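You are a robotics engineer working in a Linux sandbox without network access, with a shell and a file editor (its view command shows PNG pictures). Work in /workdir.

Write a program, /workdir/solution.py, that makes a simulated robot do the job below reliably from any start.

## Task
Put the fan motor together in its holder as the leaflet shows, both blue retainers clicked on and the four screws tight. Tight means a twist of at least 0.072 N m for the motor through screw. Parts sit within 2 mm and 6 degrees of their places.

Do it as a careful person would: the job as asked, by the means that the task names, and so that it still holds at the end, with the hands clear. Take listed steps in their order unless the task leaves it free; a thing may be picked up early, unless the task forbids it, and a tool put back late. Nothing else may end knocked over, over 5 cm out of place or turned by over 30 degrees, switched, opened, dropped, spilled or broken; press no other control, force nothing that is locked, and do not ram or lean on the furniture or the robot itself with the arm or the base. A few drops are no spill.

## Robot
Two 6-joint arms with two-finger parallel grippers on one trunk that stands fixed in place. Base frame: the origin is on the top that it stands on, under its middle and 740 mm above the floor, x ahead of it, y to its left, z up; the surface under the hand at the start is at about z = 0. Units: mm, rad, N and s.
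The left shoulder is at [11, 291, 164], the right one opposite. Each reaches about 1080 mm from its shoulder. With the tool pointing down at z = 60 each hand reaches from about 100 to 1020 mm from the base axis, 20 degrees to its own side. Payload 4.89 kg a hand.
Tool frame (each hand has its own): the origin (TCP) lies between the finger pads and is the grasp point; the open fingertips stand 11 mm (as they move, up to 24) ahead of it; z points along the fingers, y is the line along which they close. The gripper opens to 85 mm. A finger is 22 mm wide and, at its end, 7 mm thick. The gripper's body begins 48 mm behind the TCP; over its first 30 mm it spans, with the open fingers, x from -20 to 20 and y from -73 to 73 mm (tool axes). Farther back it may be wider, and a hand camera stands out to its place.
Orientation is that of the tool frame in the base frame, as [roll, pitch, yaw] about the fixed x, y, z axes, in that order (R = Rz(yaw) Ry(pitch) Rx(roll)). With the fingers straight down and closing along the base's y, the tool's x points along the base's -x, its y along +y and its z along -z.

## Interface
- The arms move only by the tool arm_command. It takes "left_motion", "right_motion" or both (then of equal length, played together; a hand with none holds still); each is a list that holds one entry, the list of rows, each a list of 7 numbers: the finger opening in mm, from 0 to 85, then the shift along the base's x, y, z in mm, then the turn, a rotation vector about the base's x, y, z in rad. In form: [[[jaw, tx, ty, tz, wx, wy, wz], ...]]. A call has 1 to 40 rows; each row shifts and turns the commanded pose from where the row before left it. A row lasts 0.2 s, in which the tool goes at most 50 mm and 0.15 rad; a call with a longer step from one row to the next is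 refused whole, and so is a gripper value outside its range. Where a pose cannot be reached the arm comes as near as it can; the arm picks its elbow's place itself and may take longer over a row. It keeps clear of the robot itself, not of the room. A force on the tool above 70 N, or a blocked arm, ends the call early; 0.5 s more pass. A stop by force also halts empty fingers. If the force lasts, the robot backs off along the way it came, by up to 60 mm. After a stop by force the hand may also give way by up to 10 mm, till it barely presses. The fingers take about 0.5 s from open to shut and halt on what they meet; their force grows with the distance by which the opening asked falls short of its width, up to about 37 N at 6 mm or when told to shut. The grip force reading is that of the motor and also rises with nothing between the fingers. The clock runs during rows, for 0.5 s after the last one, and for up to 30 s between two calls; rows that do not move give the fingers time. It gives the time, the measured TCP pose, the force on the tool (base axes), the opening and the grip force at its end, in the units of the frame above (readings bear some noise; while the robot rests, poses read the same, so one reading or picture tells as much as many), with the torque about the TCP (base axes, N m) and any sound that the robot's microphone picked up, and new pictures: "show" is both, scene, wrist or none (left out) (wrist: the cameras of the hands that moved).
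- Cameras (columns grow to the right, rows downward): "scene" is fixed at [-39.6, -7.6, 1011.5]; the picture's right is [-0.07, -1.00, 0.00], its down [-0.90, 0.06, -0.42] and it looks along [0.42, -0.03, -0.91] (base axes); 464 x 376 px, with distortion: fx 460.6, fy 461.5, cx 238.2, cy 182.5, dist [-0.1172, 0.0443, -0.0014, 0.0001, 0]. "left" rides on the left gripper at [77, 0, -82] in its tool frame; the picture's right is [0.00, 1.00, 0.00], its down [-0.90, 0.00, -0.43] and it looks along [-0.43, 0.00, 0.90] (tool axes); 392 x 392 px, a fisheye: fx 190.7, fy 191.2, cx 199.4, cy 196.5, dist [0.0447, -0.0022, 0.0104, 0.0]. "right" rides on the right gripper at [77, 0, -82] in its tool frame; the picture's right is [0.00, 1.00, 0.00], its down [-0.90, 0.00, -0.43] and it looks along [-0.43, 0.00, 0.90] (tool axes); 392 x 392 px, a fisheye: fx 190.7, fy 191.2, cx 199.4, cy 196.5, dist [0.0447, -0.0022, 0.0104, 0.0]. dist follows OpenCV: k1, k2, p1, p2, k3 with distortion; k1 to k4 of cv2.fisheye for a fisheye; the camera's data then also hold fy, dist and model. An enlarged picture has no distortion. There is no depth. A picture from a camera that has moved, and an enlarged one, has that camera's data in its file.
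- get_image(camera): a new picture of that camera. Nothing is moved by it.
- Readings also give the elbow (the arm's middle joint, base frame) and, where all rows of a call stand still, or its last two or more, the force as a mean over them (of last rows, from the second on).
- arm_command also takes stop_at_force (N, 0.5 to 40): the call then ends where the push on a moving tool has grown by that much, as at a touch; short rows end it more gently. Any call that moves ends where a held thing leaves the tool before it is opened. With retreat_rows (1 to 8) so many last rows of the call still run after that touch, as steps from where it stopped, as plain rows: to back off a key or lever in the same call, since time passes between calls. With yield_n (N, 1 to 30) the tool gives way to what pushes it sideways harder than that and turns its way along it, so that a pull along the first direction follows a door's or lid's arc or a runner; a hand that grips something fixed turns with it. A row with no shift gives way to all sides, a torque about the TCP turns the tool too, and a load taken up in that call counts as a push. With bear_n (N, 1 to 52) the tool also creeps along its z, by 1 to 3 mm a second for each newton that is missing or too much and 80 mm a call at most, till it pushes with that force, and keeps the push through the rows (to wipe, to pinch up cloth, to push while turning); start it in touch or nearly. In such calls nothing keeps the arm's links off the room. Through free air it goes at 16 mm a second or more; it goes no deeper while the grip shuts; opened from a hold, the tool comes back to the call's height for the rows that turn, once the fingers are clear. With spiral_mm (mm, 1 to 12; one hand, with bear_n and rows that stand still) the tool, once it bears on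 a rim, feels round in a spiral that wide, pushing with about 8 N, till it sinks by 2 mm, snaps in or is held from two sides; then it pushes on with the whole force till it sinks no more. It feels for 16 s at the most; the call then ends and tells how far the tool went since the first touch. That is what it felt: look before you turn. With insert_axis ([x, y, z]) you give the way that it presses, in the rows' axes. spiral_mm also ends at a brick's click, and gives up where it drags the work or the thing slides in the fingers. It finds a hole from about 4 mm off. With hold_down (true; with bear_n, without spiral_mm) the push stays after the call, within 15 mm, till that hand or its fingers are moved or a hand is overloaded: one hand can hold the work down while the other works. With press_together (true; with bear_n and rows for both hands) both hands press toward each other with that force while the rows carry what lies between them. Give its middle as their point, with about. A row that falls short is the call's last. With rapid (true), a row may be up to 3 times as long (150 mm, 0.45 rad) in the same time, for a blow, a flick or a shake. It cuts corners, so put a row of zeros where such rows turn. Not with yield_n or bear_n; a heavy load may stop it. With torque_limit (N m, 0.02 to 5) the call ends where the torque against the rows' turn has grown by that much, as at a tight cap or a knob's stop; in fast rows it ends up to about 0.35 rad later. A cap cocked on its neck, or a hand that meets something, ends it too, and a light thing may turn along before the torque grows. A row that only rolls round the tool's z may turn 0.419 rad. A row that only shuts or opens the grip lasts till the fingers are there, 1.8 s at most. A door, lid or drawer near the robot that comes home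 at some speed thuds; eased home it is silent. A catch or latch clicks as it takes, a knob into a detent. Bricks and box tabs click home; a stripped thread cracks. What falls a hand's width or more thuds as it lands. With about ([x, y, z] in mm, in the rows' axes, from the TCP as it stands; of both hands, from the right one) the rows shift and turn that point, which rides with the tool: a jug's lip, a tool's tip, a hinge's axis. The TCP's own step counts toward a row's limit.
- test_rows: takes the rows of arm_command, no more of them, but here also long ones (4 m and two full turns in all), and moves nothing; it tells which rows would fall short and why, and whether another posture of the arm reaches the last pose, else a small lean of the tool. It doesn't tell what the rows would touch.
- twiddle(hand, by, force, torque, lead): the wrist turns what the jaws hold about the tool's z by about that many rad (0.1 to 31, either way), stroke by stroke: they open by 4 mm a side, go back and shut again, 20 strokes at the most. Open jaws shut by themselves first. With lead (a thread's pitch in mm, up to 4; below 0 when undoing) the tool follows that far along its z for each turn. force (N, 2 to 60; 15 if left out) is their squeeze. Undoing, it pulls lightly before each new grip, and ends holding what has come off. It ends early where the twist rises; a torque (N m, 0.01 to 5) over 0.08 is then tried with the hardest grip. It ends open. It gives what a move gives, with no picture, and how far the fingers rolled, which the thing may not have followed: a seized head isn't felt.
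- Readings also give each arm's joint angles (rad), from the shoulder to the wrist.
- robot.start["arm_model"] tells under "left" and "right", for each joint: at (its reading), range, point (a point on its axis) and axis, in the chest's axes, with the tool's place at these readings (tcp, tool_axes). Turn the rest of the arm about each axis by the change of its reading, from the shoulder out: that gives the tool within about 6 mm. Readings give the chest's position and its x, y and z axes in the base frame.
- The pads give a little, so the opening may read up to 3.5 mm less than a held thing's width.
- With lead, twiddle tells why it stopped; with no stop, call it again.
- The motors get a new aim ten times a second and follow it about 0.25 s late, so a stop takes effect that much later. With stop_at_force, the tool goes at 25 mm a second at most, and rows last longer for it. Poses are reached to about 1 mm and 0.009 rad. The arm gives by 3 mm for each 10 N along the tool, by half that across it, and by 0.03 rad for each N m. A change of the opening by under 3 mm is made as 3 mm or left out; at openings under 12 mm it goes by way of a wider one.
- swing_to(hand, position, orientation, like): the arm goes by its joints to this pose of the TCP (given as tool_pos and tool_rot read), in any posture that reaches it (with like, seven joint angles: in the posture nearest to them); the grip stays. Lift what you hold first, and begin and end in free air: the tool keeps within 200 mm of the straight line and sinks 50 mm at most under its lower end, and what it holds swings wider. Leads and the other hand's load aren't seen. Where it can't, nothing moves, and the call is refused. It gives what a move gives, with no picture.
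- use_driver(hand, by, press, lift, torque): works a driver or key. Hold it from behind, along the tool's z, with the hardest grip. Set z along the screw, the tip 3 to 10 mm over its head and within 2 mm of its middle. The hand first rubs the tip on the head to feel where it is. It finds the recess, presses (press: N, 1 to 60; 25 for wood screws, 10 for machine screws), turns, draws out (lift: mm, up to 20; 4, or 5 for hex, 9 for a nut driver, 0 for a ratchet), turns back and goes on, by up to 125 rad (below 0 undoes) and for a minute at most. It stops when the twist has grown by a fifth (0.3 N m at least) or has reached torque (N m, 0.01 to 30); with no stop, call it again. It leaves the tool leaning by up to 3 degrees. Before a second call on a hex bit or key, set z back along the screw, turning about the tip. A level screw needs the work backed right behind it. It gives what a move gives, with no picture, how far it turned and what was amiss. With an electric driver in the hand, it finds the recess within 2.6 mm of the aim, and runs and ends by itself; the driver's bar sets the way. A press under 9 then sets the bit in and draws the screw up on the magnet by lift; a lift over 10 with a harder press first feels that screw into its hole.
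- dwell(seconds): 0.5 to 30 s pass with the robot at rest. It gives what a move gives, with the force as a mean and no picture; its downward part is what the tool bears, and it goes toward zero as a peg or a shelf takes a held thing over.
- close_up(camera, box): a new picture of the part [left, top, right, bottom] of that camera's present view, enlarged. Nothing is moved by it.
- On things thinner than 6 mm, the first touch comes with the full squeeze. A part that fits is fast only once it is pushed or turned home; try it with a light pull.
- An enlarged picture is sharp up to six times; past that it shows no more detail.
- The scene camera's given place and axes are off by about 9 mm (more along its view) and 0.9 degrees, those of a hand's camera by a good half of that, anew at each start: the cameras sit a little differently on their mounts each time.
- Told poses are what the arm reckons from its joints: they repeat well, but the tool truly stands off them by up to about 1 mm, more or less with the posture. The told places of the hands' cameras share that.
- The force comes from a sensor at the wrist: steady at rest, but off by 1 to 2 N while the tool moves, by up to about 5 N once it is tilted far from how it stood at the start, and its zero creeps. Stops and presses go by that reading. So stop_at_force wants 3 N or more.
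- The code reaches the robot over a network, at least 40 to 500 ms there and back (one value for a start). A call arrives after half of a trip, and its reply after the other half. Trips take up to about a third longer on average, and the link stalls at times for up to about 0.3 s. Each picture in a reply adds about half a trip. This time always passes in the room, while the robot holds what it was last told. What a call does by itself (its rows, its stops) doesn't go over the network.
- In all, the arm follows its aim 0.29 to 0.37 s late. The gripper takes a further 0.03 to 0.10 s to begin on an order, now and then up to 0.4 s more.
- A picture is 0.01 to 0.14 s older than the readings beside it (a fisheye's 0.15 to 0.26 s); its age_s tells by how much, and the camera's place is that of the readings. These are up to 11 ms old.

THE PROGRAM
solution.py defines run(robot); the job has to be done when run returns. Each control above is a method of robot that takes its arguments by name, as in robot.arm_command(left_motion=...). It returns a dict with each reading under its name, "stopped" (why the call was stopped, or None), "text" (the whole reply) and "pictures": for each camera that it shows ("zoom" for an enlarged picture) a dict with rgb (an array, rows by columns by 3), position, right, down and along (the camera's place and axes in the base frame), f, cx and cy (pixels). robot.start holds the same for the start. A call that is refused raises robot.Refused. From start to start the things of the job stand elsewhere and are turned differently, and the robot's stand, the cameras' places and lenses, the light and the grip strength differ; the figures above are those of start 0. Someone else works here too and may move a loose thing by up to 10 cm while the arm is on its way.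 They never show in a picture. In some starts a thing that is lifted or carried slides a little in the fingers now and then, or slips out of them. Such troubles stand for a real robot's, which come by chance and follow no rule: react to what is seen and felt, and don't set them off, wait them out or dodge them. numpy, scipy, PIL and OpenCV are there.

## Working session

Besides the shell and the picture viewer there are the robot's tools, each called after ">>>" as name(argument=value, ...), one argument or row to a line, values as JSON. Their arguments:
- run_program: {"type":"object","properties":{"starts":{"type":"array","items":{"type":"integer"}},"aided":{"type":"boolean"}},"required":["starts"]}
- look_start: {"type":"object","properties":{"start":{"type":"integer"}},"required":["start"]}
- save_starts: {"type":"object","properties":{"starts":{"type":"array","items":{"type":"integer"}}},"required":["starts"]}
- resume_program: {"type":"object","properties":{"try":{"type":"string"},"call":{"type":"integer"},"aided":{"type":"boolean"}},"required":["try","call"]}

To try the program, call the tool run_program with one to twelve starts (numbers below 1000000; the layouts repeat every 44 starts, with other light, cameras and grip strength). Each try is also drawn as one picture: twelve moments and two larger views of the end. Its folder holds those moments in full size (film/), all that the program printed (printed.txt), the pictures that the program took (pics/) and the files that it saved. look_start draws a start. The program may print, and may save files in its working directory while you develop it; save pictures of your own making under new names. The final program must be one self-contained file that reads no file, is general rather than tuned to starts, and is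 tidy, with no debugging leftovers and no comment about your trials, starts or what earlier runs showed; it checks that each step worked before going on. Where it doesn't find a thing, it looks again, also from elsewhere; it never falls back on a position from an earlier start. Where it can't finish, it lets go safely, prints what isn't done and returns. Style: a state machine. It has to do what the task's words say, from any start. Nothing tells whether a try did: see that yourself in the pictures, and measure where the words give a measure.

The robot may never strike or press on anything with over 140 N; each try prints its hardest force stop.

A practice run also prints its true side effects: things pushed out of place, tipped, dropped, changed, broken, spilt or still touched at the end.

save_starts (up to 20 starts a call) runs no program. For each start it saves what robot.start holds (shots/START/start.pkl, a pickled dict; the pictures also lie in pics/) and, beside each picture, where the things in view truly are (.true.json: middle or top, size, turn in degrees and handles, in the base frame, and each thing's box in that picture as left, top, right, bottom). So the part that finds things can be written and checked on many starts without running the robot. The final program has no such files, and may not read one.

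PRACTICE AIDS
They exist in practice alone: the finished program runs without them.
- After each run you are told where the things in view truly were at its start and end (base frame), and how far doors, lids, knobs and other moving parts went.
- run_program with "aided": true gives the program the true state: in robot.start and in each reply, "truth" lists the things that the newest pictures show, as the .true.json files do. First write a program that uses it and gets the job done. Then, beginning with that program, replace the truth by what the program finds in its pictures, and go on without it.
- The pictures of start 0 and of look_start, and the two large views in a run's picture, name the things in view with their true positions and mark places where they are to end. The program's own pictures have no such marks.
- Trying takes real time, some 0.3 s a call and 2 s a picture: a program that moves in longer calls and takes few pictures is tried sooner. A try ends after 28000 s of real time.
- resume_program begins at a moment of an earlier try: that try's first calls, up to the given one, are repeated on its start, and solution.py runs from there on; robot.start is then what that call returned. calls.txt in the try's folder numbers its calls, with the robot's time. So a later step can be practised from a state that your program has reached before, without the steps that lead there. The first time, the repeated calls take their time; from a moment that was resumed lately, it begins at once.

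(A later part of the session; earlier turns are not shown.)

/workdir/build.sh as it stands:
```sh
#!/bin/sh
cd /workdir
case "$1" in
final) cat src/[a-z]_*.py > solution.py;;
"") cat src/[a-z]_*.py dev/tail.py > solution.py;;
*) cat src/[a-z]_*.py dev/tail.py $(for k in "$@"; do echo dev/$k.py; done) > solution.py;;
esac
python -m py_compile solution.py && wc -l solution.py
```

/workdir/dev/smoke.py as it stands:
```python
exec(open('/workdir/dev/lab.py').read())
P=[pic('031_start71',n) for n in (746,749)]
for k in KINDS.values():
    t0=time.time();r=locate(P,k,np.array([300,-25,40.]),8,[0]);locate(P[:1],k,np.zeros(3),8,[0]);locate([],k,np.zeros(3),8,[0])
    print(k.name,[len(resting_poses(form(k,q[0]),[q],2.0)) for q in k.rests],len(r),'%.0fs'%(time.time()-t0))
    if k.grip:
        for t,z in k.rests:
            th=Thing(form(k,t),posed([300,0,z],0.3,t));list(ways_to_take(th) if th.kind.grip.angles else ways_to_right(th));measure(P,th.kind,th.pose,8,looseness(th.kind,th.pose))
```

```bash
cd /workdir && python dev/mkresume.py 41 /tmp/r41.py && ./build.sh resume && awk 'length>110{print FILENAME": "FNR}' src/*.py; (OMP_NUM_THREADS=1 timeout 550 python dev/smoke.py 2>&1 | tail -20)
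```

```text
2014 solution.py
holder [1, 1, 1, 1, 1, 1, 1] 0 0s
leaflet [1] 0 0s
driver [31] 2 0s
driver stand [1] 0 0s
screw block [1] 2 0s
rotor stand [1] 0 0s
batten [1] 0 0s
stator [11, 44, 484, 484, 484] 0 2s
front end shield [12, 48, 12, 576, 576, 576, 576, 576] 2 12s
rear end shield [12, 48, 12, 576, 576, 576, 576, 576] 6 12s
rotor [79, 78, 77, 13, 27, 45, 61, 72] 0 1s
retainer [1, 16, 1, 13, 13, 14, 13, 13] 0 0s
felt ring [1, 13, 13, 13, 13] 0 0s
washer [1, 13, 13, 13, 13] 0 0s
bush [1, 13, 13, 13, 13] 2 0s
sleeve [1, 13, 13, 13, 13] 0 0s
screw [26, 1] 2 0s
```

>>> resume_program(
  try="036_start41",
  call=552,
  aided=true,
)

```text
start 41: the program crashed; ended at 1070 s after 26 calls; force stops 0; side effects: none; picture: runs/039_start41/film.png
truly, at the start (base frame, mm): rear end shield middle [180.0, -60.0, 17.0], turned -49.0 degrees; wound stator middle [248.0, 113.0, 21.0], turned 86.0 degrees; front end shield middle [453.0, 103.0, 18.0], turned 143.0 degrees; motor rotor middle [397.0, -150.0, 17.0], turned -55.0 degrees; black spacer sleeve middle [326.0, -135.0, 5.0], turned 29.0 degrees; oil felt ring middle [442.0, -98.0, 5.0], turned -135.0 degrees; bronze bush middle [328.0, -358.0, 6.0], turned -15.0 degrees; red thrust washer middle [320.0, -181.0, 2.0], turned -84.0 degrees; oil felt ring middle [193.0, -305.0, 5.0], turned 137.0 degrees; bronze bush middle [437.0, 7.0, 6.0], turned -56.0 degrees; red thrust washer middle [323.0, -272.0, 2.0], turned -118.0 degrees; blue bearing retainer middle [187.0, -225.0, 5.0], turned 17.0 degrees; blue bearing retainer middle [480.0, -200.0, 5.0], turned 116.0 degrees; motor through screw middle [410.0, -190.0, 30.0], turned -90.0 degrees; motor through screw middle [410.0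, -220.0, 30.0], turned -90.0 degrees; motor through screw middle [410.0, -250.0, 30.0], turned -90.0 degrees
truly, at the end (base frame, mm): rear end shield middle [321.0, -25.0, 47.0], turned -90.0 degrees; wound stator middle [321.0, -24.0, 70.0], turned 90.0 degrees; front end shield middle [321.0, -24.0, 94.0], turned 180.0 degrees; motor rotor middle [321.0, -24.0, 86.0], turned -143.0 degrees; black spacer sleeve middle [321.0, -24.0, 86.0], turned 54.0 degrees; oil felt ring middle [321.0, -24.0, 45.0], turned -167.0 degrees; bronze bush middle [328.0, -358.0, 6.0], turned -15.0 degrees; red thrust washer middle [321.0, -24.0, 93.0], turned -90.0 degrees; oil felt ring middle [193.0, -305.0, 5.0], turned 137.0 degrees; bronze bush middle [321.0, -25.0, 46.0], turned -56.0 degrees; red thrust washer middle [321.0, -25.0, 56.0], turned -128.0 degrees; blue bearing retainer middle [187.0, -225.0, 5.0], turned 17.0 degrees; blue bearing retainer middle [321.0, -25.0, 51.0], turned 117.0 degrees; motor through screw middle [410.0, -190.0, 30.0], turned -90.0 degrees; motor through screw middle [410.0, -220.0, 30.0], turned -90.0 degrees; motor through screw middle [345.0, 0.0, 83.0], turned 152.0 degrees
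Traceback (most recent call last):
  File "solution.py", line 2012, in run
    _recalibrate(job); job.hand = b.hands[-1]
    ~~~~~~~~~~~~^^^^^
  File "solution.py", line 1991, in _recalibrate
    b.calibrate(pictures, 240); adjust = _a
    ~~~~~~~~~~~^^^^^^^^^^^^^^^
  File "solution.py", line 1299, in calibrate
    poses.append(hand.calibrate(pictures[hand], holder.pose))
                 ~~~~~~~~~~~~~~^^^^^^^^^^^^^^^^^^^^^^^^^^^^^
  File "solution.py", line 1917, in g
    try: r = f(*a, **k)
             ~^^^^^^^^^
  File "solution.py", line 969, in calibrate
    raise Trouble(f"the {self.side} camera does not see the holder")
<run_path>.Trouble: the left camera does not see the holder
```

```bash
cd /workdir && cat runs/039_start41/printed.txt | cut -c1-220 | head -70; ls runs/039_start41/pics
```

```text
Traceback (most recent call last):
  File "solution.py", line 2012, in run
    _recalibrate(job); job.hand = b.hands[-1]
    ~~~~~~~~~~~~^^^^^
  File "solution.py", line 1991, in _recalibrate
    b.calibrate(pictures, 240); adjust = _a
    ~~~~~~~~~~~^^^^^^^^^^^^^^^
  File "solution.py", line 1299, in calibrate
    poses.append(hand.calibrate(pictures[hand], holder.pose))
                 ~~~~~~~~~~~~~~^^^^^^^^^^^^^^^^^^^^^^^^^^^^^
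  File "solution.py", line 1917, in g
    try: r = f(*a, **k)
             ~^^^^^^^^^
  File "solution.py", line 969, in calibrate
    raise Trouble(f"the {self.side} camera does not see the holder")
<run_path>.Trouble: the left camera does not see the holder
604_zoom.json
604_zoom.png
619_right.json
619_right.png
619_scene.json
619_scene.png
624_zoom.json
624_zoom.png
627_zoom.json
627_zoom.png
630_zoom.json
630_zoom.png
```

View /workdir/runs/039_start41/film.png

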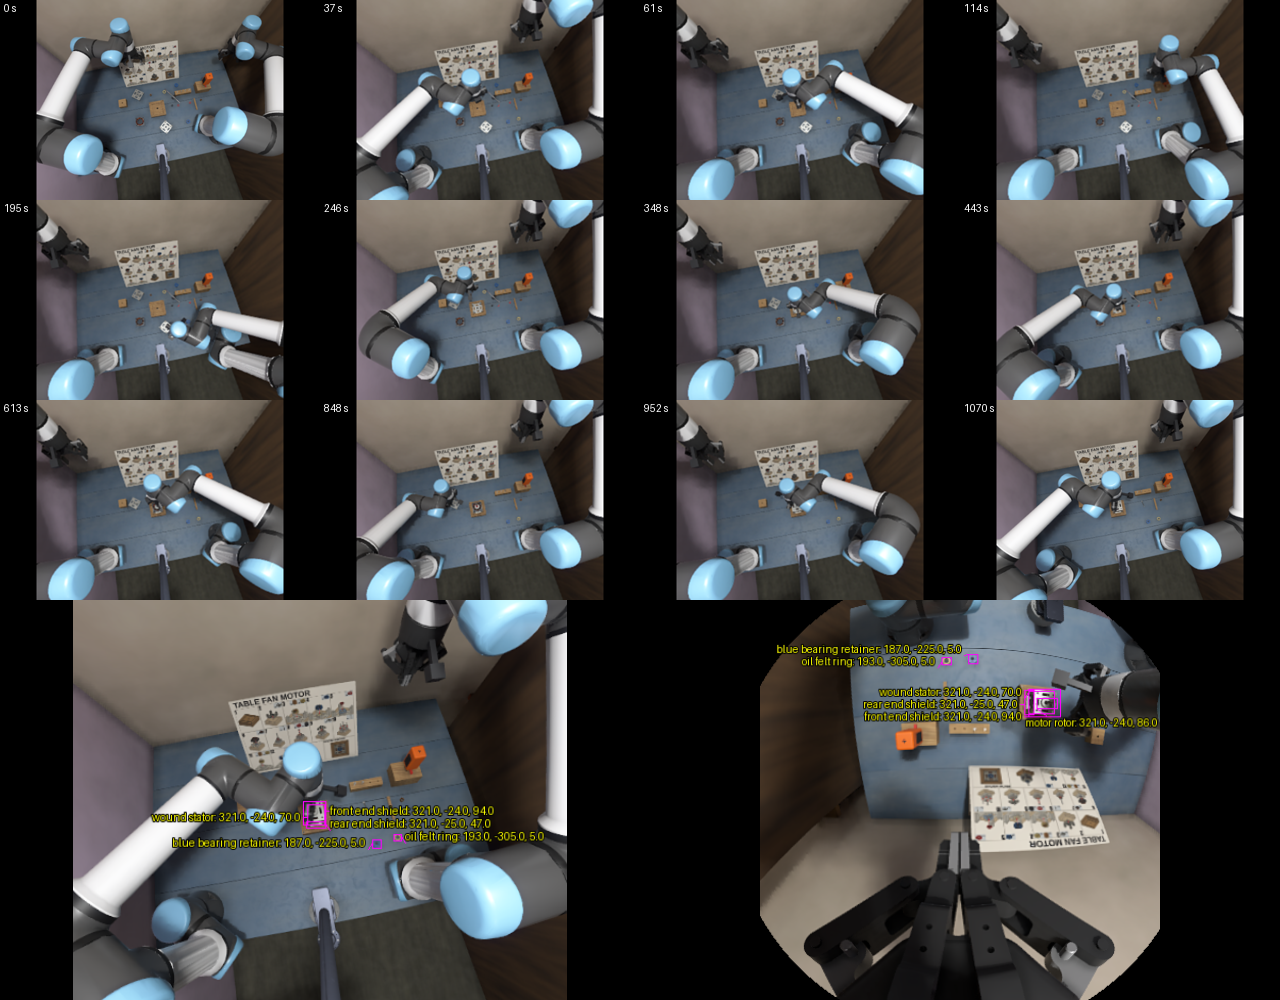

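```bash
cd /workdir && cat lg; ls runs/039_start41; W=200 ./lg 039_start41 0 5000 a | head -60
```

```text
#!/bin/sh
# lg run from to [all]
if [ -n "$4" ]; then awk -v a=$2 -v b=$3 '$1>=a && $1<=b' /workdir/runs/$1/log.txt | cut -c1-${W:-190}
else awk -v a=$2 -v b=$3 '$1>=a && $1<=b' /workdir/runs/$1/log.txt | grep -v "   \. \|  test \|nominal\|not done" | cut -c1-${W:-190}; fi
calls.txt
film
film.png
log.txt
meta.pkl
pics
printed.txt
solution.py
   1 1014.2    . dwe r 0 {'seconds': 0.5} [ 410.5 -279.5  106. ] [-30.   0.] F [ 0.1 -0.5 -0.4] w 17.2 g 0.1   
   1 1014.2 found holder foot [320. -25.   0.] mid [320.  -25.   17.5] yaw 0.0 tilt 0.0 sc 1.00
   1 1014.2 hands [('left', array([450., 260., 560.]), 38.0), ('right', array([ 410., -280.,  106.]), 17.2)]
   2 1015.5    . arm r 2  [ 410.5 -279.5  106. ] [-30.   0.] F [-0.1 -0.6 -0.5] w 8.8 g 42.7   
   4 1020.9    . arm r 12  [ 300.3 -220.6  119.9] [-45.   0.] F [ 0.3  0.  -0.6] w 8.8 g 41.9   
   5 1022.0    . arm r 2  [ 300.3 -220.6  120. ] [-45.   0.] F [ 0.4  0.2 -0.3] w 8.8 g 41.9   
   6 1030.7    . arm r 40 {'stop_at_force': 4} [ 300.6 -220.2   40.3] [-45.   0.] F [0.3 0.1 0.6] w 8.8 g 42.5   
   7 1032.3    . arm r 10 {'stop_at_force': 4} [ 300.9 -220.1   35.4] [-45.   0.] F [-0.3 -0.1  0.6] w 8.8 g 41.9 TOUCH  
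   8 1033.4    . arm r 8 {'stop_at_force': 4} [ 300.8 -220.2   35.4] [-45.   0.] F [-0.6 -0.6  0.5] w 8.8 g 42.0 TOUCH  
   9 1034.7    . arm r 2  [ 300.8 -220.2   35.3] [-45.   0.] F [-0.6 -0.4  0.1] w 12.5 g 0.0   
  10 1037.0    . arm r 8 {'stop_at_force': 4} [ 300.4 -219.8   24.2] [-45.   0.] F [-0.2 -0.4  0.5] w 12.5 g 0.0 TOUCH  
  11 1038.1    . arm r 2 {'stop_at_force': 4} [ 300.4 -219.8   24.2] [-45.   0.] F [ 0.2 -0.4  0.6] w 12.5 g 0.0 TOUCH  
  12 1039.6    . arm r 2  [ 300.4 -219.7   24.1] [-45.   0.] F [-0.3  0.5 -0.4] w 85.3 g 0.0   
  13 1042.0    . arm r 8  [ 300.3 -220.1   92.1] [-45.   0.] F [-0.4  0.4 -0.3] w 85.3 g 0.1   
  14 1043.7    . arm r 2  [ 300.3 -220.1   91.9] [-45.   0.] F [-0.4  0.5 -0.1] w 0.0 g 34.3   
  14 1043.7 emptied 0.0
  15 1044.6    . arm r 1 {'show': 'both'} [ 300.3 -220.1   91.9] [-45.   0.] F [-0.1  0.3 -0.2] w 0.0 g 34.8   
  17 1051.2    . arm r 27  [ 449.8 -260.6  559.4] [-0.  0.] F [ 0.1  0.  -0.6] w 0.0 g 34.8   
  19 1058.2    . arm l 31  [320.4 -25.1 240.2] [-165.    0.] F [ 0.1 -0.2 -0.7] w 84.8 g 0.1   
  22 1064.0    . arm l 24  [320.6 -25.2 240.1] [-45.   0.] F [-0.2 -0.3  0.1] w 84.8 g 0.1   
  25 1069.8    . arm l 24  [320.7 -25.2 239.9] [75. -0.] F [-0.1 -0.3 -0.7] w 84.8 g 0.1   
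```

View /workdir/runs/039_start41/pics/619_right.png

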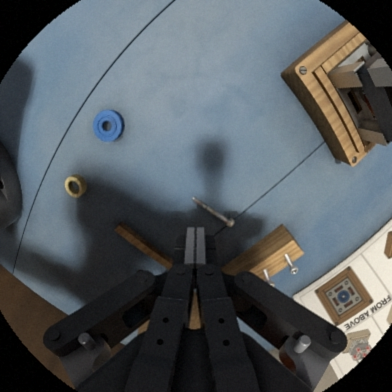

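```bash
cd /workdir && ./build.sh final && grep -n -i "log(\|debug\|TODO\|open(\|truth\|pickle" solution.py; cp solution.py /tmp/final_040.py; rm -rf /tmp/src_040; cp -r src /tmp/src_040; head -30 solution.py
```

```text
1873 solution.py
264:        first, second = (cv2.Sobel(np.log(image + 25), cv2.CV_32F, *order, scale=1 / 8)
275:        colours = [np.log(self.sample(self.project(p[self.shows(p)])[None])[0] + 12)
"""Puts a fan motor together in its holder, in the order of its leaflet.

The hands' cameras are calibrated on the holder and find each thing by laying its outline on the
pictures' edges. A state machine (Job) then takes part after part, feels it into its place and looks
whether it sits there. What slips, is moved or does not go home is sought and tried again.
"""
import heapq
import itertools
from dataclasses import dataclass, replace
from enum import Enum

import cv2
import numpy as np
from numpy.lib.stride_tricks import sliding_window_view
from scipy.spatial.distance import cdist
from scipy.spatial.transform import Rotation

PI = np.pi
UP = np.array([0.0, 0.0, 1.0])


class Trouble(Exception):
    """A step did not go as planned; the state machine decides what follows."""


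# ---------------------------------------------------------------- geometry
# A pose is a 4 x 4 matrix; lengths are in mm, angles in rad.

def norm(v):
    return float(np.linalg.norm(v))
```

>>> run_program(
  starts=[120,121,122,123,124,125,126,127,128,129,130,131],
  aided=false,
)

```text
start 120: the program ran to its end; ended at 1618 s after 806 calls; force stops 0; side effects: none; picture: runs/040_start120/film.png
truly, at the start (base frame, mm): rear end shield middle [457.0, 18.0, 17.0], turned 150.0 degrees; wound stator middle [152.0, 39.0, 21.0], turned 146.0 degrees; front end shield middle [325.0, 173.0, 18.0], turned -3.0 degrees; motor rotor middle [344.0, 324.0, 17.0], turned -42.0 degrees; black spacer sleeve middle [329.0, 92.0, 5.0], turned -157.0 degrees; oil felt ring middle [183.0, 124.0, 5.0], turned 172.0 degrees; bronze bush middle [241.0, 72.0, 6.0], turned -140.0 degrees; red thrust washer middle [239.0, -235.0, 2.0], turned -88.0 degrees; oil felt ring middle [315.0, -172.0, 5.0], turned -82.0 degrees; bronze bush middle [254.0, -279.0, 6.0], turned 100.0 degrees; red thrust washer middle [308.0, -270.0, 2.0], turned -126.0 degrees; blue bearing retainer middle [501.0, -150.0, 5.0], turned -2.0 degrees; blue bearing retainer middle [242.0, -157.0, 5.0], turned 117.0 degrees; motor through screw middle [410.0, -190.0, 30.0], turned -90.0 degrees; motor through screw middle [410.0, -220.0, 30.0], turned -90.0 degrees; motor through screw middle [410.0, -250.0, 30.0], turned -90.0 degrees
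truly, at the end (base frame, mm): rear end shield middle [320.0, -25.0, 47.0], turned 180.0 degrees; wound stator middle [320.0, -25.0, 70.0], turned -180.0 degrees; front end shield middle [320.0, -24.0, 93.0], turned 0.0 degrees; motor rotor middle [320.0, -24.0, 86.0], turned -24.0 degrees; black spacer sleeve middle [319.0, -25.0, 86.0], turned -113.0 degrees; oil felt ring middle [320.0, -24.0, 111.0], turned 175.0 degrees; bronze bush middle [320.0, -25.0, 46.0], turned -137.0 degrees; red thrust washer middle [320.0, -24.0, 93.0], turned -93.0 degrees; oil felt ring middle [320.0, -25.0, 45.0], turned -76.0 degrees; bronze bush middle [320.0, -24.0, 112.0], turned 55.0 degrees; red thrust washer middle [320.0, -25.0, 56.0], turned -128.0 degrees; blue bearing retainer middle [320.0, -24.0, 116.0], turned 0.0 degrees; blue bearing retainer middle [320.0, -25.0, 51.0], turned 132.0 degrees; motor through screw middle [296.0, 0.0, 78.0], turned 2.0 degrees; motor through screw middle [344.0, -49.0, 78.0], turned 177.0 degrees; motor through screw middle [344.0, 0.0, 78.0], turned -4.0 degrees

start 121: the program ran to its end; ended at 1856 s after 900 calls; force stops 0; side effects: none; picture: runs/040_start121/film.png
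truly, at the start (base frame, mm): rear end shield middle [54.0, 150.0, 17.0], turned 144.0 degrees; wound stator middle [144.0, 2.0, 21.0], turned -70.0 degrees; front end shield middle [277.0, 143.0, 18.0], turned 135.0 degrees; motor rotor middle [208.0, 319.0, 17.0], turned 160.0 degrees; black spacer sleeve middle [258.0, -209.0, 5.0], turned 73.0 degrees; oil felt ring middle [170.0, -138.0, 5.0], turned 151.0 degrees; bronze bush middle [123.0, -170.0, 6.0], turned -65.0 degrees; red thrust washer middle [162.0, -292.0, 2.0], turned -101.0 degrees; oil felt ring middle [450.0, -279.0, 5.0], turned 96.0 degrees; bronze bush middle [427.0, -223.0, 6.0], turned -179.0 degrees; red thrust washer middle [174.0, -227.0, 2.0], turned -89.0 degrees; blue bearing retainer middle [180.0, 145.0, 5.0], turned 22.0 degrees; blue bearing retainer middle [250.0, -69.0, 5.0], turned 155.0 degrees; motor through screw middle [360.0, -140.0, 30.0], turned -90.0 degrees; motor through screw middle [360.0, -170.0, 30.0], turned -90.0 degrees; motor through screw middle [360.0, -200.0, 30.0], turned -90.0 degrees
truly, at the end (base frame, mm): rear end shield middle [270.0, 25.0, 47.0], turned -90.0 degrees; wound stator middle [270.0, 25.0, 70.0], turned -90.0 degrees; front end shield middle [270.0, 25.0, 93.0], turned 90.0 degrees; motor rotor middle [271.0, 26.0, 86.0], turned 78.0 degrees; black spacer sleeve middle [271.0, 26.0, 86.0], turned 101.0 degrees; oil felt ring middle [270.0, 26.0, 45.0], turned 147.0 degrees; bronze bush middle [270.0, 25.0, 112.0], turned -79.0 degrees; red thrust washer middle [270.0, 26.0, 93.0], turned -164.0 degrees; oil felt ring middle [270.0, 25.0, 111.0], turned 52.0 degrees; bronze bush middle [271.0, 26.0, 46.0], turned 166.0 degrees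; red thrust washer middle [270.0, 25.0, 56.0], turned -73.0 degrees; blue bearing retainer middle [270.0, 25.0, 51.0], turned 23.0 degrees; blue bearing retainer middle [270.0, 25.0, 116.0], turned 171.0 degrees; motor through screw middle [246.0, 50.0, 78.0], turned -2.0 degrees; motor through screw middle [295.0, 1.0, 78.0], turned -176.0 degrees; motor through screw middle [246.0, 1.0, 78.0], turned -124.0 degrees

start 122: the program ran to its end; ended at 1930 s after 926 calls; force stops 0; side effects: none; picture: runs/040_start122/film.png
truly, at the start (base frame, mm): rear end shield middle [378.0, 358.0, 17.0], turned 8.0 degrees; wound stator middle [219.0, -139.0, 21.0], turned 149.0 degrees; front end shield middle [470.0, 44.0, 18.0], turned -63.0 degrees; motor rotor middle [488.0, 194.0, 17.0], turned -19.0 degrees; black spacer sleeve middle [210.0, -48.0, 5.0], turned 145.0 degrees; oil felt ring middle [152.0, -26.0, 5.0], turned -78.0 degrees; red thrust washer middle [211.0, -284.0, 2.0], turned -124.0 degrees; oil felt ring middle [353.0, -88.0, 5.0], turned -167.0 degrees; bronze bush middle [513.0, 126.0, 6.0], turned -90.0 degrees; red thrust washer middle [208.0, -242.0, 2.0], turned -66.0 degrees; blue bearing retainer middle [298.0, -175.0, 5.0], turned -130.0 degrees; blue bearing retainer middle [303.0, -74.0, 5.0], turned -97.0 degrees; motor through screw middle [410.0, -140.0, 30.0], turned -90.0 degrees; motor through screw middle [410.0, -170.0, 30.0], turned -90.0 degrees; motor through screw middle [410.0, -200.0, 30.0], turned -90.0 degrees; motor through screw middle [410.0, -230.0, 30.0], turned -90.0 degrees
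truly, at the end (base frame, mm): rear end shield middle [320.0, 25.0, 47.0], turned 0.0 degrees; wound stator middle [320.0, 25.0, 70.0], turned -180.0 degrees; front end shield middle [320.0, 26.0, 93.0], turned -89.0 degrees; motor rotor middle [320.0, 25.0, 86.0], turned -26.0 degrees; black spacer sleeve middle [320.0, 25.0, 86.0], turned 163.0 degrees; oil felt ring middle [321.0, 26.0, 111.0], turned -118.0 degrees; bronze bush middle [320.0, 25.0, 112.0], turned 67.0 degrees; oil felt ring middle [320.0, 26.0, 45.0], turned -140.0 degrees; bronze bush middle [320.0, 26.0, 46.0], turned -92.0 degrees; blue bearing retainer middle [320.0, 25.0, 51.0], turned -115.0 degrees; blue bearing retainer middle [320.0, 26.0, 116.0], turned -82.0 degrees; motor through screw middle [296.0, 1.0, 78.0], turned -139.0 degrees; motor through screw middle [296.0, 50.0, 78.0], turned 0.0 degrees; motor through screw middle [345.0, 1.0, 78.0], turned -179.0 degrees; motor through screw middle [345.0, 50.0, 78.0], turned 4.0 degrees; electric cross screwdriver middle [420.0, -334.0, 159.0], turned -90.0 degrees
pick: the stator is no longer where it was seen

start 123: the program ran to its end; ended at 1841 s after 822 calls; force stops 0; side effects: none; picture: runs/040_start123/film.png
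truly, at the start (base frame, mm): rear end shield middle [416.0, -62.0, 17.0], turned -118.0 degrees; wound stator middle [314.0, 146.0, 21.0], turned -173.0 degrees; front end shield middle [524.0, 332.0, 18.0], turned 98.0 degrees; motor rotor middle [427.0, 104.0, 17.0], turned -2.0 degrees; black spacer sleeve middle [274.0, -213.0, 5.0], turned -96.0 degrees; oil felt ring middle [145.0, 5.0, 5.0], turned 75.0 degrees; bronze bush middle [170.0, -179.0, 6.0], turned 56.0 degrees; red thrust washer middle [290.0, -160.0, 2.0], turned -86.0 degrees; oil felt ring middle [236.0, -160.0, 5.0], turned 173.0 degrees; bronze bush middle [157.0, 88.0, 6.0], turned -22.0 degrees; red thrust washer middle [185.0, -240.0, 2.0], turned -61.0 degrees; blue bearing retainer middle [285.0, -104.0, 5.0], turned -1.0 degrees; blue bearing retainer middle [216.0, 132.0, 5.0], turned -105.0 degrees; motor through screw middle [360.0, -140.0, 30.0], turned -90.0 degrees; motor through screw middle [360.0, -170.0, 30.0], turned -90.0 degrees; motor through screw middle [360.0, -200.0, 30.0], turned -90.0 degrees
truly, at the end (base frame, mm): rear end shield middle [270.0, 25.0, 47.0], turned -90.0 degrees; wound stator middle [270.0, 25.0, 70.0], turned 179.0 degrees; front end shield middle [270.0, 25.0, 93.0], turned 89.0 degrees; motor rotor middle [271.0, 25.0, 86.0], turned 0.0 degrees; black spacer sleeve middle [270.0, 25.0, 86.0], turned -93.0 degrees; bronze bush middle [271.0, 25.0, 112.0], turned 71.0 degrees; red thrust washer middle [270.0, 25.0, 56.0], turned -71.0 degrees; oil felt ring middle [270.0, 25.0, 45.0], turned 172.0 degrees; red thrust washer middle [271.0, 25.0, 93.0], turned -32.0 degrees; blue bearing retainer middle [270.0, 25.0, 51.0], turned -3.0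 degrees; blue bearing retainer middle [270.0, 25.0, 116.0], turned -75.0 degrees; motor through screw middle [245.0, 50.0, 78.0], turned 7.0 degrees; motor through screw middle [294.0, 0.0, 78.0], turned -174.0 degrees; motor through screw middle [245.0, 1.0, 78.0], turned -121.0 degrees; motor through screw middle [294.0, 49.0, 78.0], turned -19.0 degrees; electric cross screwdriver middle [369.0, -334.0, 159.0], turned -90.0 degrees
pick: the fingers did not close on the retainer
pick: the retainer is no longer where it was seen

start 124: the program ran to its end; ended at 1636 s after 844 calls; force stops 0; side effects: none; picture: runs/040_start124/film.png
truly, at the start (base frame, mm): rear end shield middle [239.0, 209.0, 17.0], turned 180.0 degrees; wound stator middle [204.0, 104.0, 21.0], turned -138.0 degrees; front end shield middle [423.0, 198.0, 18.0], turned -2.0 degrees; motor rotor middle [460.0, 147.0, 17.0], turned 132.0 degrees; oil felt ring middle [276.0, -80.0, 5.0], turned -168.0 degrees; bronze bush middle [547.0, -222.0, 6.0], turned -158.0 degrees; red thrust washer middle [341.0, -128.0, 2.0], turned -73.0 degrees; oil felt ring middle [378.0, -7.0, 5.0], turned -6.0 degrees; bronze bush middle [455.0, -39.0, 6.0], turned -58.0 degrees; red thrust washer middle [228.0, -187.0, 2.0], turned -112.0 degrees; blue bearing retainer middle [489.0, 38.0, 5.0], turned -27.0 degrees; blue bearing retainer middle [196.0, -6.0, 5.0], turned 34.0 degrees; motor through screw middle [410.0, -90.0, 30.0], turned -90.0 degrees; motor through screw middle [410.0, -120.0, 30.0], turned -90.0 degrees; motor through screw middle [410.0, -150.0, 30.0], turned -90.0 degrees; motor through screw middle [410.0, -180.0, 30.0], turned -90.0 degrees
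truly, at the end (base frame, mm): rear end shield middle [320.0, 75.0, 47.0], turned 179.0 degrees; wound stator middle [320.0, 75.0, 70.0], turned -91.0 degrees; front end shield middle [320.0, 76.0, 93.0], turned 0.0 degrees; motor rotor middle [320.0, 75.0, 86.0], turned 102.0 degrees; oil felt ring middle [320.0, 75.0, 45.0], turned -176.0 degrees; bronze bush middle [320.0, 75.0, 112.0], turned -158.0 degrees; red thrust washer middle [320.0, 76.0, 56.0], turned -76.0 degrees; oil felt ring middle [320.0, 75.0, 111.0], turned -7.0 degrees; bronze bush middle [320.0, 75.0, 46.0], turned -58.0 degrees; red thrust washer middle [320.0, 76.0, 93.0], turned -110.0 degrees; blue bearing retainer middle [320.0, 76.0, 116.0], turned -27.0 degrees; blue bearing retainer middle [320.0, 75.0, 51.0], turned 33.0 degrees; motor through screw middle [296.0, 100.0, 78.0], turned -8.0 degrees; motor through screw middle [344.0, 50.0, 78.0], turned -178.0 degrees; motor through screw middle [295.0, 51.0, 78.0], turned -117.0 degrees; motor through screw middle [345.0, 99.0, 78.0], turned -19.0 degrees
pick: the stator is no longer where it was seen

start 125: the program ran to its end; ended at 1775 s after 841 calls; force stops 0; side effects: none; picture: runs/040_start125/film.png
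truly, at the start (base frame, mm): rear end shield middle [248.0, 221.0, 17.0], turned -144.0 degrees; wound stator middle [477.0, -46.0, 21.0], turned 9.0 degrees; front end shield middle [309.0, 385.0, 18.0], turned 116.0 degrees; motor rotor middle [428.0, 190.0, 17.0], turned -130.0 degrees; black spacer sleeve middle [329.0, -50.0, 5.0], turned -31.0 degrees; oil felt ring middle [475.0, -178.0, 5.0], turned 132.0 degrees; red thrust washer middle [288.0, -248.0, 2.0], turned -115.0 degrees; oil felt ring middle [254.0, -153.0, 5.0], turned -91.0 degrees; bronze bush middle [171.0, -228.0, 6.0], turned -130.0 degrees; red thrust washer middle [232.0, -107.0, 2.0], turned -121.0 degrees; blue bearing retainer middle [375.0, -22.0, 5.0], turned 139.0 degrees; blue bearing retainer middle [115.0, 54.0, 5.0], turned 145.0 degrees; electric cross screwdriver middle [419.0, -285.0, 159.0], turned -90.0 degrees; leaflet middle [634.0, 75.0, 133.0], turned -90.0 degrees
truly, at the end (base frame, mm): rear end shield middle [320.0, 75.0, 47.0], turned 180.0 degrees; wound stator middle [320.0, 75.0, 70.0], turned -1.0 degrees; front end shield middle [320.0, 75.0, 93.0], turned 89.0 degrees; motor rotor middle [320.0, 75.0, 86.0], turned 157.0 degrees; bronze bush middle [320.0, 74.0, 112.0], turned -59.0 degrees; blue bearing retainer middle [320.0, 75.0, 51.0], turned 139.0 degrees; blue bearing retainer middle [320.0, 75.0, 116.0], turned -170.0 degrees; motor through screw middle [296.0, 100.0, 78.0], turned 2.0 degrees; motor through screw middle [345.0, 50.0, 78.0], turned -162.0 degrees; motor through screw middle [296.0, 51.0, 78.0], turned -131.0 degrees; motor through screw middle [345.0, 99.0, 78.0], turned -10.0 degrees; electric cross screwdriver middle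 [422.0, -285.0, 159.0], turned -89.0 degrees
truly, parts that move: way bar (green end pushed in: it drives in; red: o slides from -5 (shut) to 5 (open) mm: 5 at the start, 5 to 5 on the way, 5 at the end; electric cross screwdriver shaft turns from 0 (shut) to 360 (open) degrees: -0 at the start, -9353.3 to -0 on the way, -9353.3 at the end

start 126: the program ran to its end; ended at 2216 s after 1215 calls; force stops 0; side effects: none; picture: runs/040_start126/film.png
truly, at the start (base frame, mm): rear end shield middle [442.0, 19.0, 17.0], turned -113.0 degrees; wound stator middle [438.0, 254.0, 21.0], turned -105.0 degrees; front end shield middle [405.0, 388.0, 18.0], turned -177.0 degrees; motor rotor middle [105.0, 269.0, 17.0], turned 117.0 degrees; black spacer sleeve middle [162.0, 138.0, 5.0], turned -72.0 degrees; oil felt ring middle [356.0, 184.0, 5.0], turned -2.0 degrees; red thrust washer middle [349.0, -260.0, 2.0], turned -82.0 degrees; oil felt ring middle [209.0, 3.0, 5.0], turned 75.0 degrees; bronze bush middle [274.0, 164.0, 6.0], turned 77.0 degrees; red thrust washer middle [242.0, -233.0, 2.0], turned -113.0 degrees; blue bearing retainer middle [278.0, -101.0, 5.0], turned -63.0 degrees; blue bearing retainer middle [202.0, -173.0, 5.0], turned -81.0 degrees; motor through screw middle [410.0, -90.0, 30.0], turned -90.0 degrees; motor through screw middle [410.0, -120.0, 30.0], turned -90.0 degrees; motor through screw middle [410.0, -150.0, 30.0], turned -90.0 degrees; motor through screw middle [410.0, -180.0, 30.0], turned -90.0 degrees
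truly, at the end (base frame, mm): rear end shield middle [320.0, 76.0, 47.0], turned -90.0 degrees; wound stator middle [320.0, 75.0, 70.0], turned -90.0 degrees; front end shield middle [320.0, 76.0, 93.0], turned -180.0 degrees; motor rotor middle [320.0, 76.0, 86.0], turned 126.0 degrees; black spacer sleeve middle [320.0, 76.0, 86.0], turned -9.0 degrees; oil felt ring middle [320.0, 75.0, 45.0], turned 1.0 degrees; bronze bush middle [320.0, 76.0, 112.0], turned -77.0 degrees; red thrust washer middle [320.0, 76.0, 93.0], turned -84.0 degrees; oil felt ring middle [320.0, 76.0, 111.0], turned 73.0 degrees; bronze bush middle [320.0, 76.0, 46.0], turned 81.0 degrees; red thrust washer middle [320.0, 76.0, 56.0], turned -84.0 degrees; blue bearing retainer middle [320.0, 76.0, 51.0], turned -62.0 degrees; blue bearing retainer middle [320.0, 76.0, 116.0], turned -65.0 degrees; motor through screw middle [344.0, 51.0, 78.0], turned -174.0 degrees; motor through screw middle [295.0, 100.0, 78.0], turned -5.0 degrees; motor through screw middle [295.0, 51.0, 78.0], turned -125.0 degrees
pick: the fingers did not close on the bush
pick: the bush is no longer where it was seen
confirm: the rotor does not sit in its place
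place: the rotor does not go into its place
place: the rotor does not go into its place

start 127: the program ran to its end; ended at 1822 s after 805 calls; force stops 0; side effects: none; picture: runs/040_start127/film.png
truly, at the start (base frame, mm): rear end shield middle [379.0, 177.0, 17.0], turned -23.0 degrees; wound stator middle [441.0, 422.0, 21.0], turned 19.0 degrees; front end shield middle [183.0, 125.0, 18.0], turned 97.0 degrees; motor rotor middle [196.0, 277.0, 17.0], turned -156.0 degrees; black spacer sleeve middle [289.0, -152.0, 5.0], turned 29.0 degrees; oil felt ring middle [415.0, 38.0, 5.0], turned 150.0 degrees; bronze bush middle [454.0, -55.0, 6.0], turned -61.0 degrees; red thrust washer middle [151.0, -145.0, 2.0], turned -62.0 degrees; oil felt ring middle [456.0, 252.0, 5.0], turned -55.0 degrees; bronze bush middle [244.0, -249.0, 6.0], turned -4.0 degrees; red thrust washer middle [334.0, -89.0, 2.0], turned -129.0 degrees; blue bearing retainer middle [528.0, -239.0, 5.0], turned 16.0 degrees; blue bearing retainer middle [485.0, -129.0, 5.0], turned -26.0 degrees; motor through screw middle [410.0, -90.0, 30.0], turned -90.0 degrees; motor through screw middle [410.0, -120.0, 30.0], turned -90.0 degrees; motor through screw middle [410.0, -150.0, 30.0], turned -90.0 degrees
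truly, at the end (base frame, mm): rear end shield middle [320.0, 75.0, 47.0], turned -1.0 degrees; wound stator middle [320.0, 75.0, 70.0], turned -1.0 degrees; front end shield middle [320.0, 75.0, 93.0], turned 90.0 degrees; motor rotor middle [320.0, 75.0, 86.0], turned 122.0 degrees; black spacer sleeve middle [320.0, 75.0, 86.0], turned 22.0 degrees; oil felt ring middle [320.0, 75.0, 111.0], turned 121.0 degrees; bronze bush middle [320.0, 75.0, 46.0], turned -62.0 degrees; red thrust washer middle [320.0, 75.0, 93.0], turned -64.0 degrees; oil felt ring middle [320.0, 75.0, 45.0], turned -56.0 degrees; bronze bush middle [320.0, 75.0, 112.0], turned 31.0 degrees; red thrust washer middle [320.0, 75.0, 56.0], turned -120.0 degrees; blue bearing retainer middle [320.0, 75.0, 116.0], turned -13.0 degrees; blue bearing retainer middle [320.0, 75.0, 51.0], turned -71.0 degrees; motor through screw middle [296.0, 100.0, 78.0], turned -8.0 degrees; motor through screw middle [344.0, 50.0, 78.0], turned 158.0 degrees; motor through screw middle [295.0, 51.0, 78.0], turned -124.0 degrees

start 128: the program ran to its end; ended at 2126 s after 963 calls; force stops 0; side effects: none; picture: runs/040_start128/film.png
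truly, at the start (base frame, mm): rear end shield middle [305.0, 172.0, 17.0], turned -102.0 degrees; wound stator middle [125.0, 103.0, 21.0], turned -108.0 degrees; front end shield middle [424.0, 65.0, 18.0], turned -136.0 degrees; motor rotor middle [183.0, -46.0, 17.0], turned -28.0 degrees; black spacer sleeve middle [188.0, -232.0, 5.0], turned 179.0 degrees; oil felt ring middle [331.0, -202.0, 5.0], turned -139.0 degrees; bronze bush middle [427.0, -99.0, 6.0], turned -77.0 degrees; red thrust washer middle [343.0, -353.0, 2.0], turned -75.0 degrees; oil felt ring middle [218.0, -339.0, 5.0], turned 91.0 degrees; bronze bush middle [352.0, -124.0, 6.0], turned -161.0 degrees; red thrust washer middle [356.0, -263.0, 2.0], turned -110.0 degrees; blue bearing retainer middle [224.0, -164.0, 5.0], turned 116.0 degrees; blue bearing retainer middle [473.0, -159.0, 5.0], turned -73.0 degrees; motor through screw middle [410.0, -190.0, 30.0], turned -90.0 degrees; motor through screw middle [410.0, -220.0, 30.0], turned -90.0 degrees; motor through screw middle [410.0, -250.0, 30.0], turned -90.0 degrees
truly, at the end (base frame, mm): rear end shield middle [320.0, -25.0, 47.0], turned -90.0 degrees; wound stator middle [320.0, -25.0, 70.0], turned -90.0 degrees; front end shield middle [319.0, -25.0, 93.0], turned 179.0 degrees; motor rotor middle [319.0, -25.0, 86.0], turned -33.0 degrees; oil felt ring middle [320.0, -25.0, 45.0], turned -137.0 degrees; bronze bush middle [319.0, -25.0, 46.0], turned -76.0 degrees; red thrust washer middle [320.0, -25.0, 93.0], turned -77.0 degrees; bronze bush middle [319.0, -25.0, 112.0], turned -159.0 degrees; red thrust washer middle [320.0, -25.0, 56.0], turned -114.0 degrees; blue bearing retainer middle [319.0, -25.0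, 116.0], turned -118.0 degrees; motor through screw middle [295.0, 0.0, 78.0], turned 23.0 degrees; motor through screw middle [344.0, -49.0, 78.0], turned -170.0 degrees; motor through screw middle [344.0, 0.0, 78.0], turned 18.0 degrees; motor through screw middle [295.0, -49.0, 78.0], turned -169.0 degrees; electric cross screwdriver middle [421.0, -382.0, 159.0], turned -90.0 degrees
pick: the rotor is not where the fingers took it
place: the rotor does not go into its place

start 129: the program ran to its end; ended at 1719 s after 814 calls; force stops 0; side effects: none; picture: runs/040_start129/film.png
truly, at the start (base frame, mm): rear end shield middle [180.0, -60.0, 17.0], turned -49.0 degrees; wound stator middle [248.0, 113.0, 21.0], turned 86.0 degrees; front end shield middle [453.0, 103.0, 18.0], turned 143.0 degrees; motor rotor middle [397.0, -150.0, 17.0], turned -55.0 degrees; black spacer sleeve middle [326.0, -135.0, 5.0], turned 29.0 degrees; oil felt ring middle [442.0, -98.0, 5.0], turned -135.0 degrees; bronze bush middle [328.0, -358.0, 6.0], turned -15.0 degrees; red thrust washer middle [320.0, -181.0, 2.0], turned -84.0 degrees; oil felt ring middle [193.0, -305.0, 5.0], turned 137.0 degrees; bronze bush middle [437.0, 7.0, 6.0], turned -56.0 degrees; red thrust washer middle [323.0, -272.0, 2.0], turned -118.0 degrees; blue bearing retainer middle [187.0, -225.0, 5.0], turned 17.0 degrees; blue bearing retainer middle [480.0, -200.0, 5.0], turned 116.0 degrees; motor through screw middle [410.0, -190.0, 30.0], turned -90.0 degrees; motor through screw middle [410.0, -220.0, 30.0], turned -90.0 degrees; motor through screw middle [410.0, -250.0, 30.0], turned -90.0 degrees
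truly, at the end (base frame, mm): rear end shield middle [320.0, -24.0, 47.0], turned -90.0 degrees; wound stator middle [320.0, -24.0, 70.0], turned 90.0 degrees; front end shield middle [320.0, -25.0, 93.0], turned 180.0 degrees; motor rotor middle [320.0, -25.0, 86.0], turned -144.0 degrees; black spacer sleeve middle [320.0, -25.0, 86.0], turned 55.0 degrees; oil felt ring middle [320.0, -25.0, 45.0], turned -166.0 degrees; bronze bush middle [320.0, -25.0, 112.0], turned -45.0 degrees; red thrust washer middle [320.0, -25.0, 93.0], turned -86.0 degrees; bronze bush middle [320.0, -25.0, 46.0], turned -53.0 degrees; red thrust washer middle [320.0, -25.0, 56.0], turned -132.0 degrees; blue bearing retainer middle [320.0, -25.0, 116.0], turned 48.0 degrees; blue bearing retainer middle [320.0, -24.0, 51.0], turned 106.0 degrees; motor through screw middle [295.0, 0.0, 78.0], turned -6.0 degrees; motor through screw middle [344.0, -49.0, 78.0], turned -175.0 degrees; motor through screw middle [344.0, 0.0, 78.0], turned -67.0 degrees; motor through screw middle [295.0, -49.0, 78.0], turned -177.0 degrees
pick: the retainer is no longer where it was seen

start 130: the program ran to its end; ended at 1877 s after 807 calls; force stops 0; side effects: none; picture: runs/040_start130/film.png
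truly, at the start (base frame, mm): rear end shield middle [197.0, 253.0, 17.0], turned -148.0 degrees; wound stator middle [415.0, -45.0, 21.0], turned 163.0 degrees; front end shield middle [357.0, 114.0, 18.0], turned -170.0 degrees; motor rotor middle [152.0, 66.0, 17.0], turned 119.0 degrees; black spacer sleeve middle [356.0, 274.0, 5.0], turned 69.0 degrees; oil felt ring middle [156.0, -302.0, 5.0], turned 178.0 degrees; bronze bush middle [434.0, -149.0, 6.0], turned -47.0 degrees; red thrust washer middle [225.0, -265.0, 2.0], turned -116.0 degrees; oil felt ring middle [317.0, -373.0, 5.0], turned -73.0 degrees; bronze bush middle [482.0, 92.0, 6.0], turned -114.0 degrees; red thrust washer middle [200.0, -209.0, 2.0], turned -51.0 degrees; blue bearing retainer middle [215.0, -95.0, 5.0], turned 97.0 degrees; blue bearing retainer middle [477.0, -153.0, 5.0], turned -71.0 degrees; motor through screw middle [410.0, -190.0, 30.0], turned -90.0 degrees; motor through screw middle [410.0, -220.0, 30.0], turned -90.0 degrees; motor through screw middle [410.0, -250.0, 30.0], turned -90.0 degrees
truly, at the end (base frame, mm): rear end shield middle [320.0, -24.0, 47.0], turned -180.0 degrees; wound stator middle [320.0, -24.0, 70.0], turned 180.0 degrees; front end shield middle [320.0, -25.0, 93.0], turned 180.0 degrees; motor rotor middle [320.0, -25.0, 86.0], turned 91.0 degrees; black spacer sleeve middle [320.0, -25.0, 86.0], turned 72.0 degrees; oil felt ring middle [320.0, -25.0, 111.0], turned -141.0 degrees; bronze bush middle [320.0, -25.0, 112.0], turned -34.0 degrees; red thrust washer middle [320.0, -25.0, 93.0], turned -102.0 degrees; oil felt ring middle [320.0, -25.0, 45.0], turned -72.0 degrees; bronze bush middle [320.0, -25.0, 46.0], turned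 -112.0 degrees; red thrust washer middle [320.0, -25.0, 56.0], turned -36.0 degrees; blue bearing retainer middle [320.0, -24.0, 51.0], turned 97.0 degrees; blue bearing retainer middle [320.0, -25.0, 116.0], turned -71.0 degrees; motor through screw middle [295.0, 0.0, 78.0], turned -9.0 degrees; motor through screw middle [344.0, -49.0, 78.0], turned -166.0 degrees; motor through screw middle [344.0, 0.0, 78.0], turned 14.0 degrees

start 131: the program ran to its end; ended at 1657 s after 819 calls; force stops 0; side effects: none; picture: runs/040_start131/film.png
truly, at the start (base frame, mm): rear end shield middle [371.0, 337.0, 17.0], turned 82.0 degrees; wound stator middle [315.0, 190.0, 21.0], turned 66.0 degrees; front end shield middle [463.0, 117.0, 18.0], turned -60.0 degrees; motor rotor middle [208.0, 46.0, 17.0], turned -161.0 degrees; black spacer sleeve middle [366.0, -349.0, 5.0], turned 46.0 degrees; oil felt ring middle [365.0, -115.0, 5.0], turned 111.0 degrees; bronze bush middle [224.0, -100.0, 6.0], turned 5.0 degrees; red thrust washer middle [226.0, -165.0, 2.0], turned -87.0 degrees; oil felt ring middle [124.0, 25.0, 5.0], turned -107.0 degrees; bronze bush middle [376.0, 107.0, 6.0], turned 129.0 degrees; red thrust washer middle [211.0, -216.0, 2.0], turned -84.0 degrees; blue bearing retainer middle [450.0, -35.0, 5.0], turned 8.0 degrees; blue bearing retainer middle [479.0, -238.0, 5.0], turned -141.0 degrees; motor through screw middle [410.0, -140.0, 30.0], turned -90.0 degrees; motor through screw middle [410.0, -170.0, 30.0], turned -90.0 degrees; motor through screw middle [410.0, -200.0, 30.0], turned -90.0 degrees
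truly, at the end (base frame, mm): rear end shield middle [320.0, 25.0, 47.0], turned 90.0 degrees; wound stator middle [320.0, 25.0, 70.0], turned 90.0 degrees; front end shield middle [320.0, 25.0, 93.0], turned -90.0 degrees; motor rotor middle [320.0, 25.0, 86.0], turned -180.0 degrees; black spacer sleeve middle [320.0, 25.0, 86.0], turned 50.0 degrees; oil felt ring middle [320.0, 25.0, 45.0], turned 157.0 degrees; bronze bush middle [320.0, 25.0, 46.0], turned 8.0 degrees; red thrust washer middle [320.0, 25.0, 56.0], turned -86.0 degrees; bronze bush middle [319.0, 25.0, 112.0], turned 130.0 degrees; red thrust washer middle [320.0, 25.0, 93.0], turned -57.0 degrees; blue bearing retainer middle [320.0, 25.0, 51.0], turned 7.0 degrees; blue bearing retainer middle [320.0, 25.0, 116.0], turned -156.0 degrees; motor through screw middle [296.0, 1.0, 78.0], turned -116.0 degrees; motor through screw middle [296.0, 50.0, 78.0], turned 4.0 degrees; motor through screw middle [345.0, 1.0, 78.0], turned -177.0 degrees; motor through screw middle [345.0, 50.0, 78.0], turned 20.0 degrees
press: the felt ring did not go home
```

```bash
cd /workdir && ls runs/040_start125 runs/040_start125/film; for n in $(seq 120 131); do echo "== $n: driver calls $(grep -c use_driver runs/040_start$n/calls.txt); $(cat runs/040_start$n/printed.txt | tr '\n' ';' | cut -c1-300)"; done; grep use_driver runs/040_start125/calls.txt; cmp solution.py runs/040_start125/solution.py && echo same; grep -h "twist" runs/03[3-5]*/log.txt | cut -c1-330 | head -5
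```

```text
runs/040_start125:
calls.txt
film
film.png
pics
printed.txt
solution.py

runs/040_start125/film:
00_0s.png
01_41s.png
02_92s.png
03_154s.png
04_265s.png
05_394s.png
06_602s.png
07_833s.png
08_1042s.png
09_1224s.png
10_1529s.png
11_1775s.png
== 120: driver calls 4; 
== 121: driver calls 4; 
== 122: driver calls 4; pick: the stator is no longer where it was seen;
== 123: driver calls 4; pick: the fingers did not close on the retainer;pick: the retainer is no longer where it was seen;
== 124: driver calls 4; pick: the stator is no longer where it was seen;
== 125: driver calls 4; 
== 126: driver calls 4; pick: the fingers did not close on the bush;pick: the bush is no longer where it was seen;confirm: the rotor does not sit in its place;place: the rotor does not go into its place;place: the rotor does not go into its place;
== 127: driver calls 4; 
== 128: driver calls 4; pick: the rotor is not where the fingers took it;place: the rotor does not go into its place;
== 129: driver calls 4; pick: the retainer is no longer where it was seen;
== 130: driver calls 4; 
== 131: driver calls 4; press: the felt ring did not go home;
609 1224.2 s use_driver
617 1264.2 s use_driver
629 1305.9 s use_driver
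638 1345.2 s use_driver
same
 903 1724.5    . use r 0 {'hand': 'right', 'by': 100, 'press': 10, 'lift': 4, 'torque': 0.1} [343.9  98.3 301.5] [-89.  -0.] F [ 0.7 -0.8 -5.8] w 42.0 g 40.6 the twist has grown click 
 903 1724.5    text ['heard: click', 'turned: 0.0', 'stopped: the twist has grown']
 914 1767.2    . use r 0 {'hand': 'right', 'by': 100, 'press': 10, 'lift': 4, 'torque': 0.1} [295.5  51.4 301.4] [-88.  -0.] F [ 0.9 -0.6 -6.4] w 42.0 g 40.3 the twist has grown click 
 914 1767.2    text ['heard: click', 'turned: 0.0', 'stopped: the twist has grown']
 922 1807.0    . use r 0 {'hand': 'right', 'by': 100, 'press': 10, 'lift': 4, 'torque': 0.1} [295.8  99.  301.4] [-87.  -1.] F [ 0.4 -0.7 -6.1] w 42.0 g 40.9 the twist has grown click 
```

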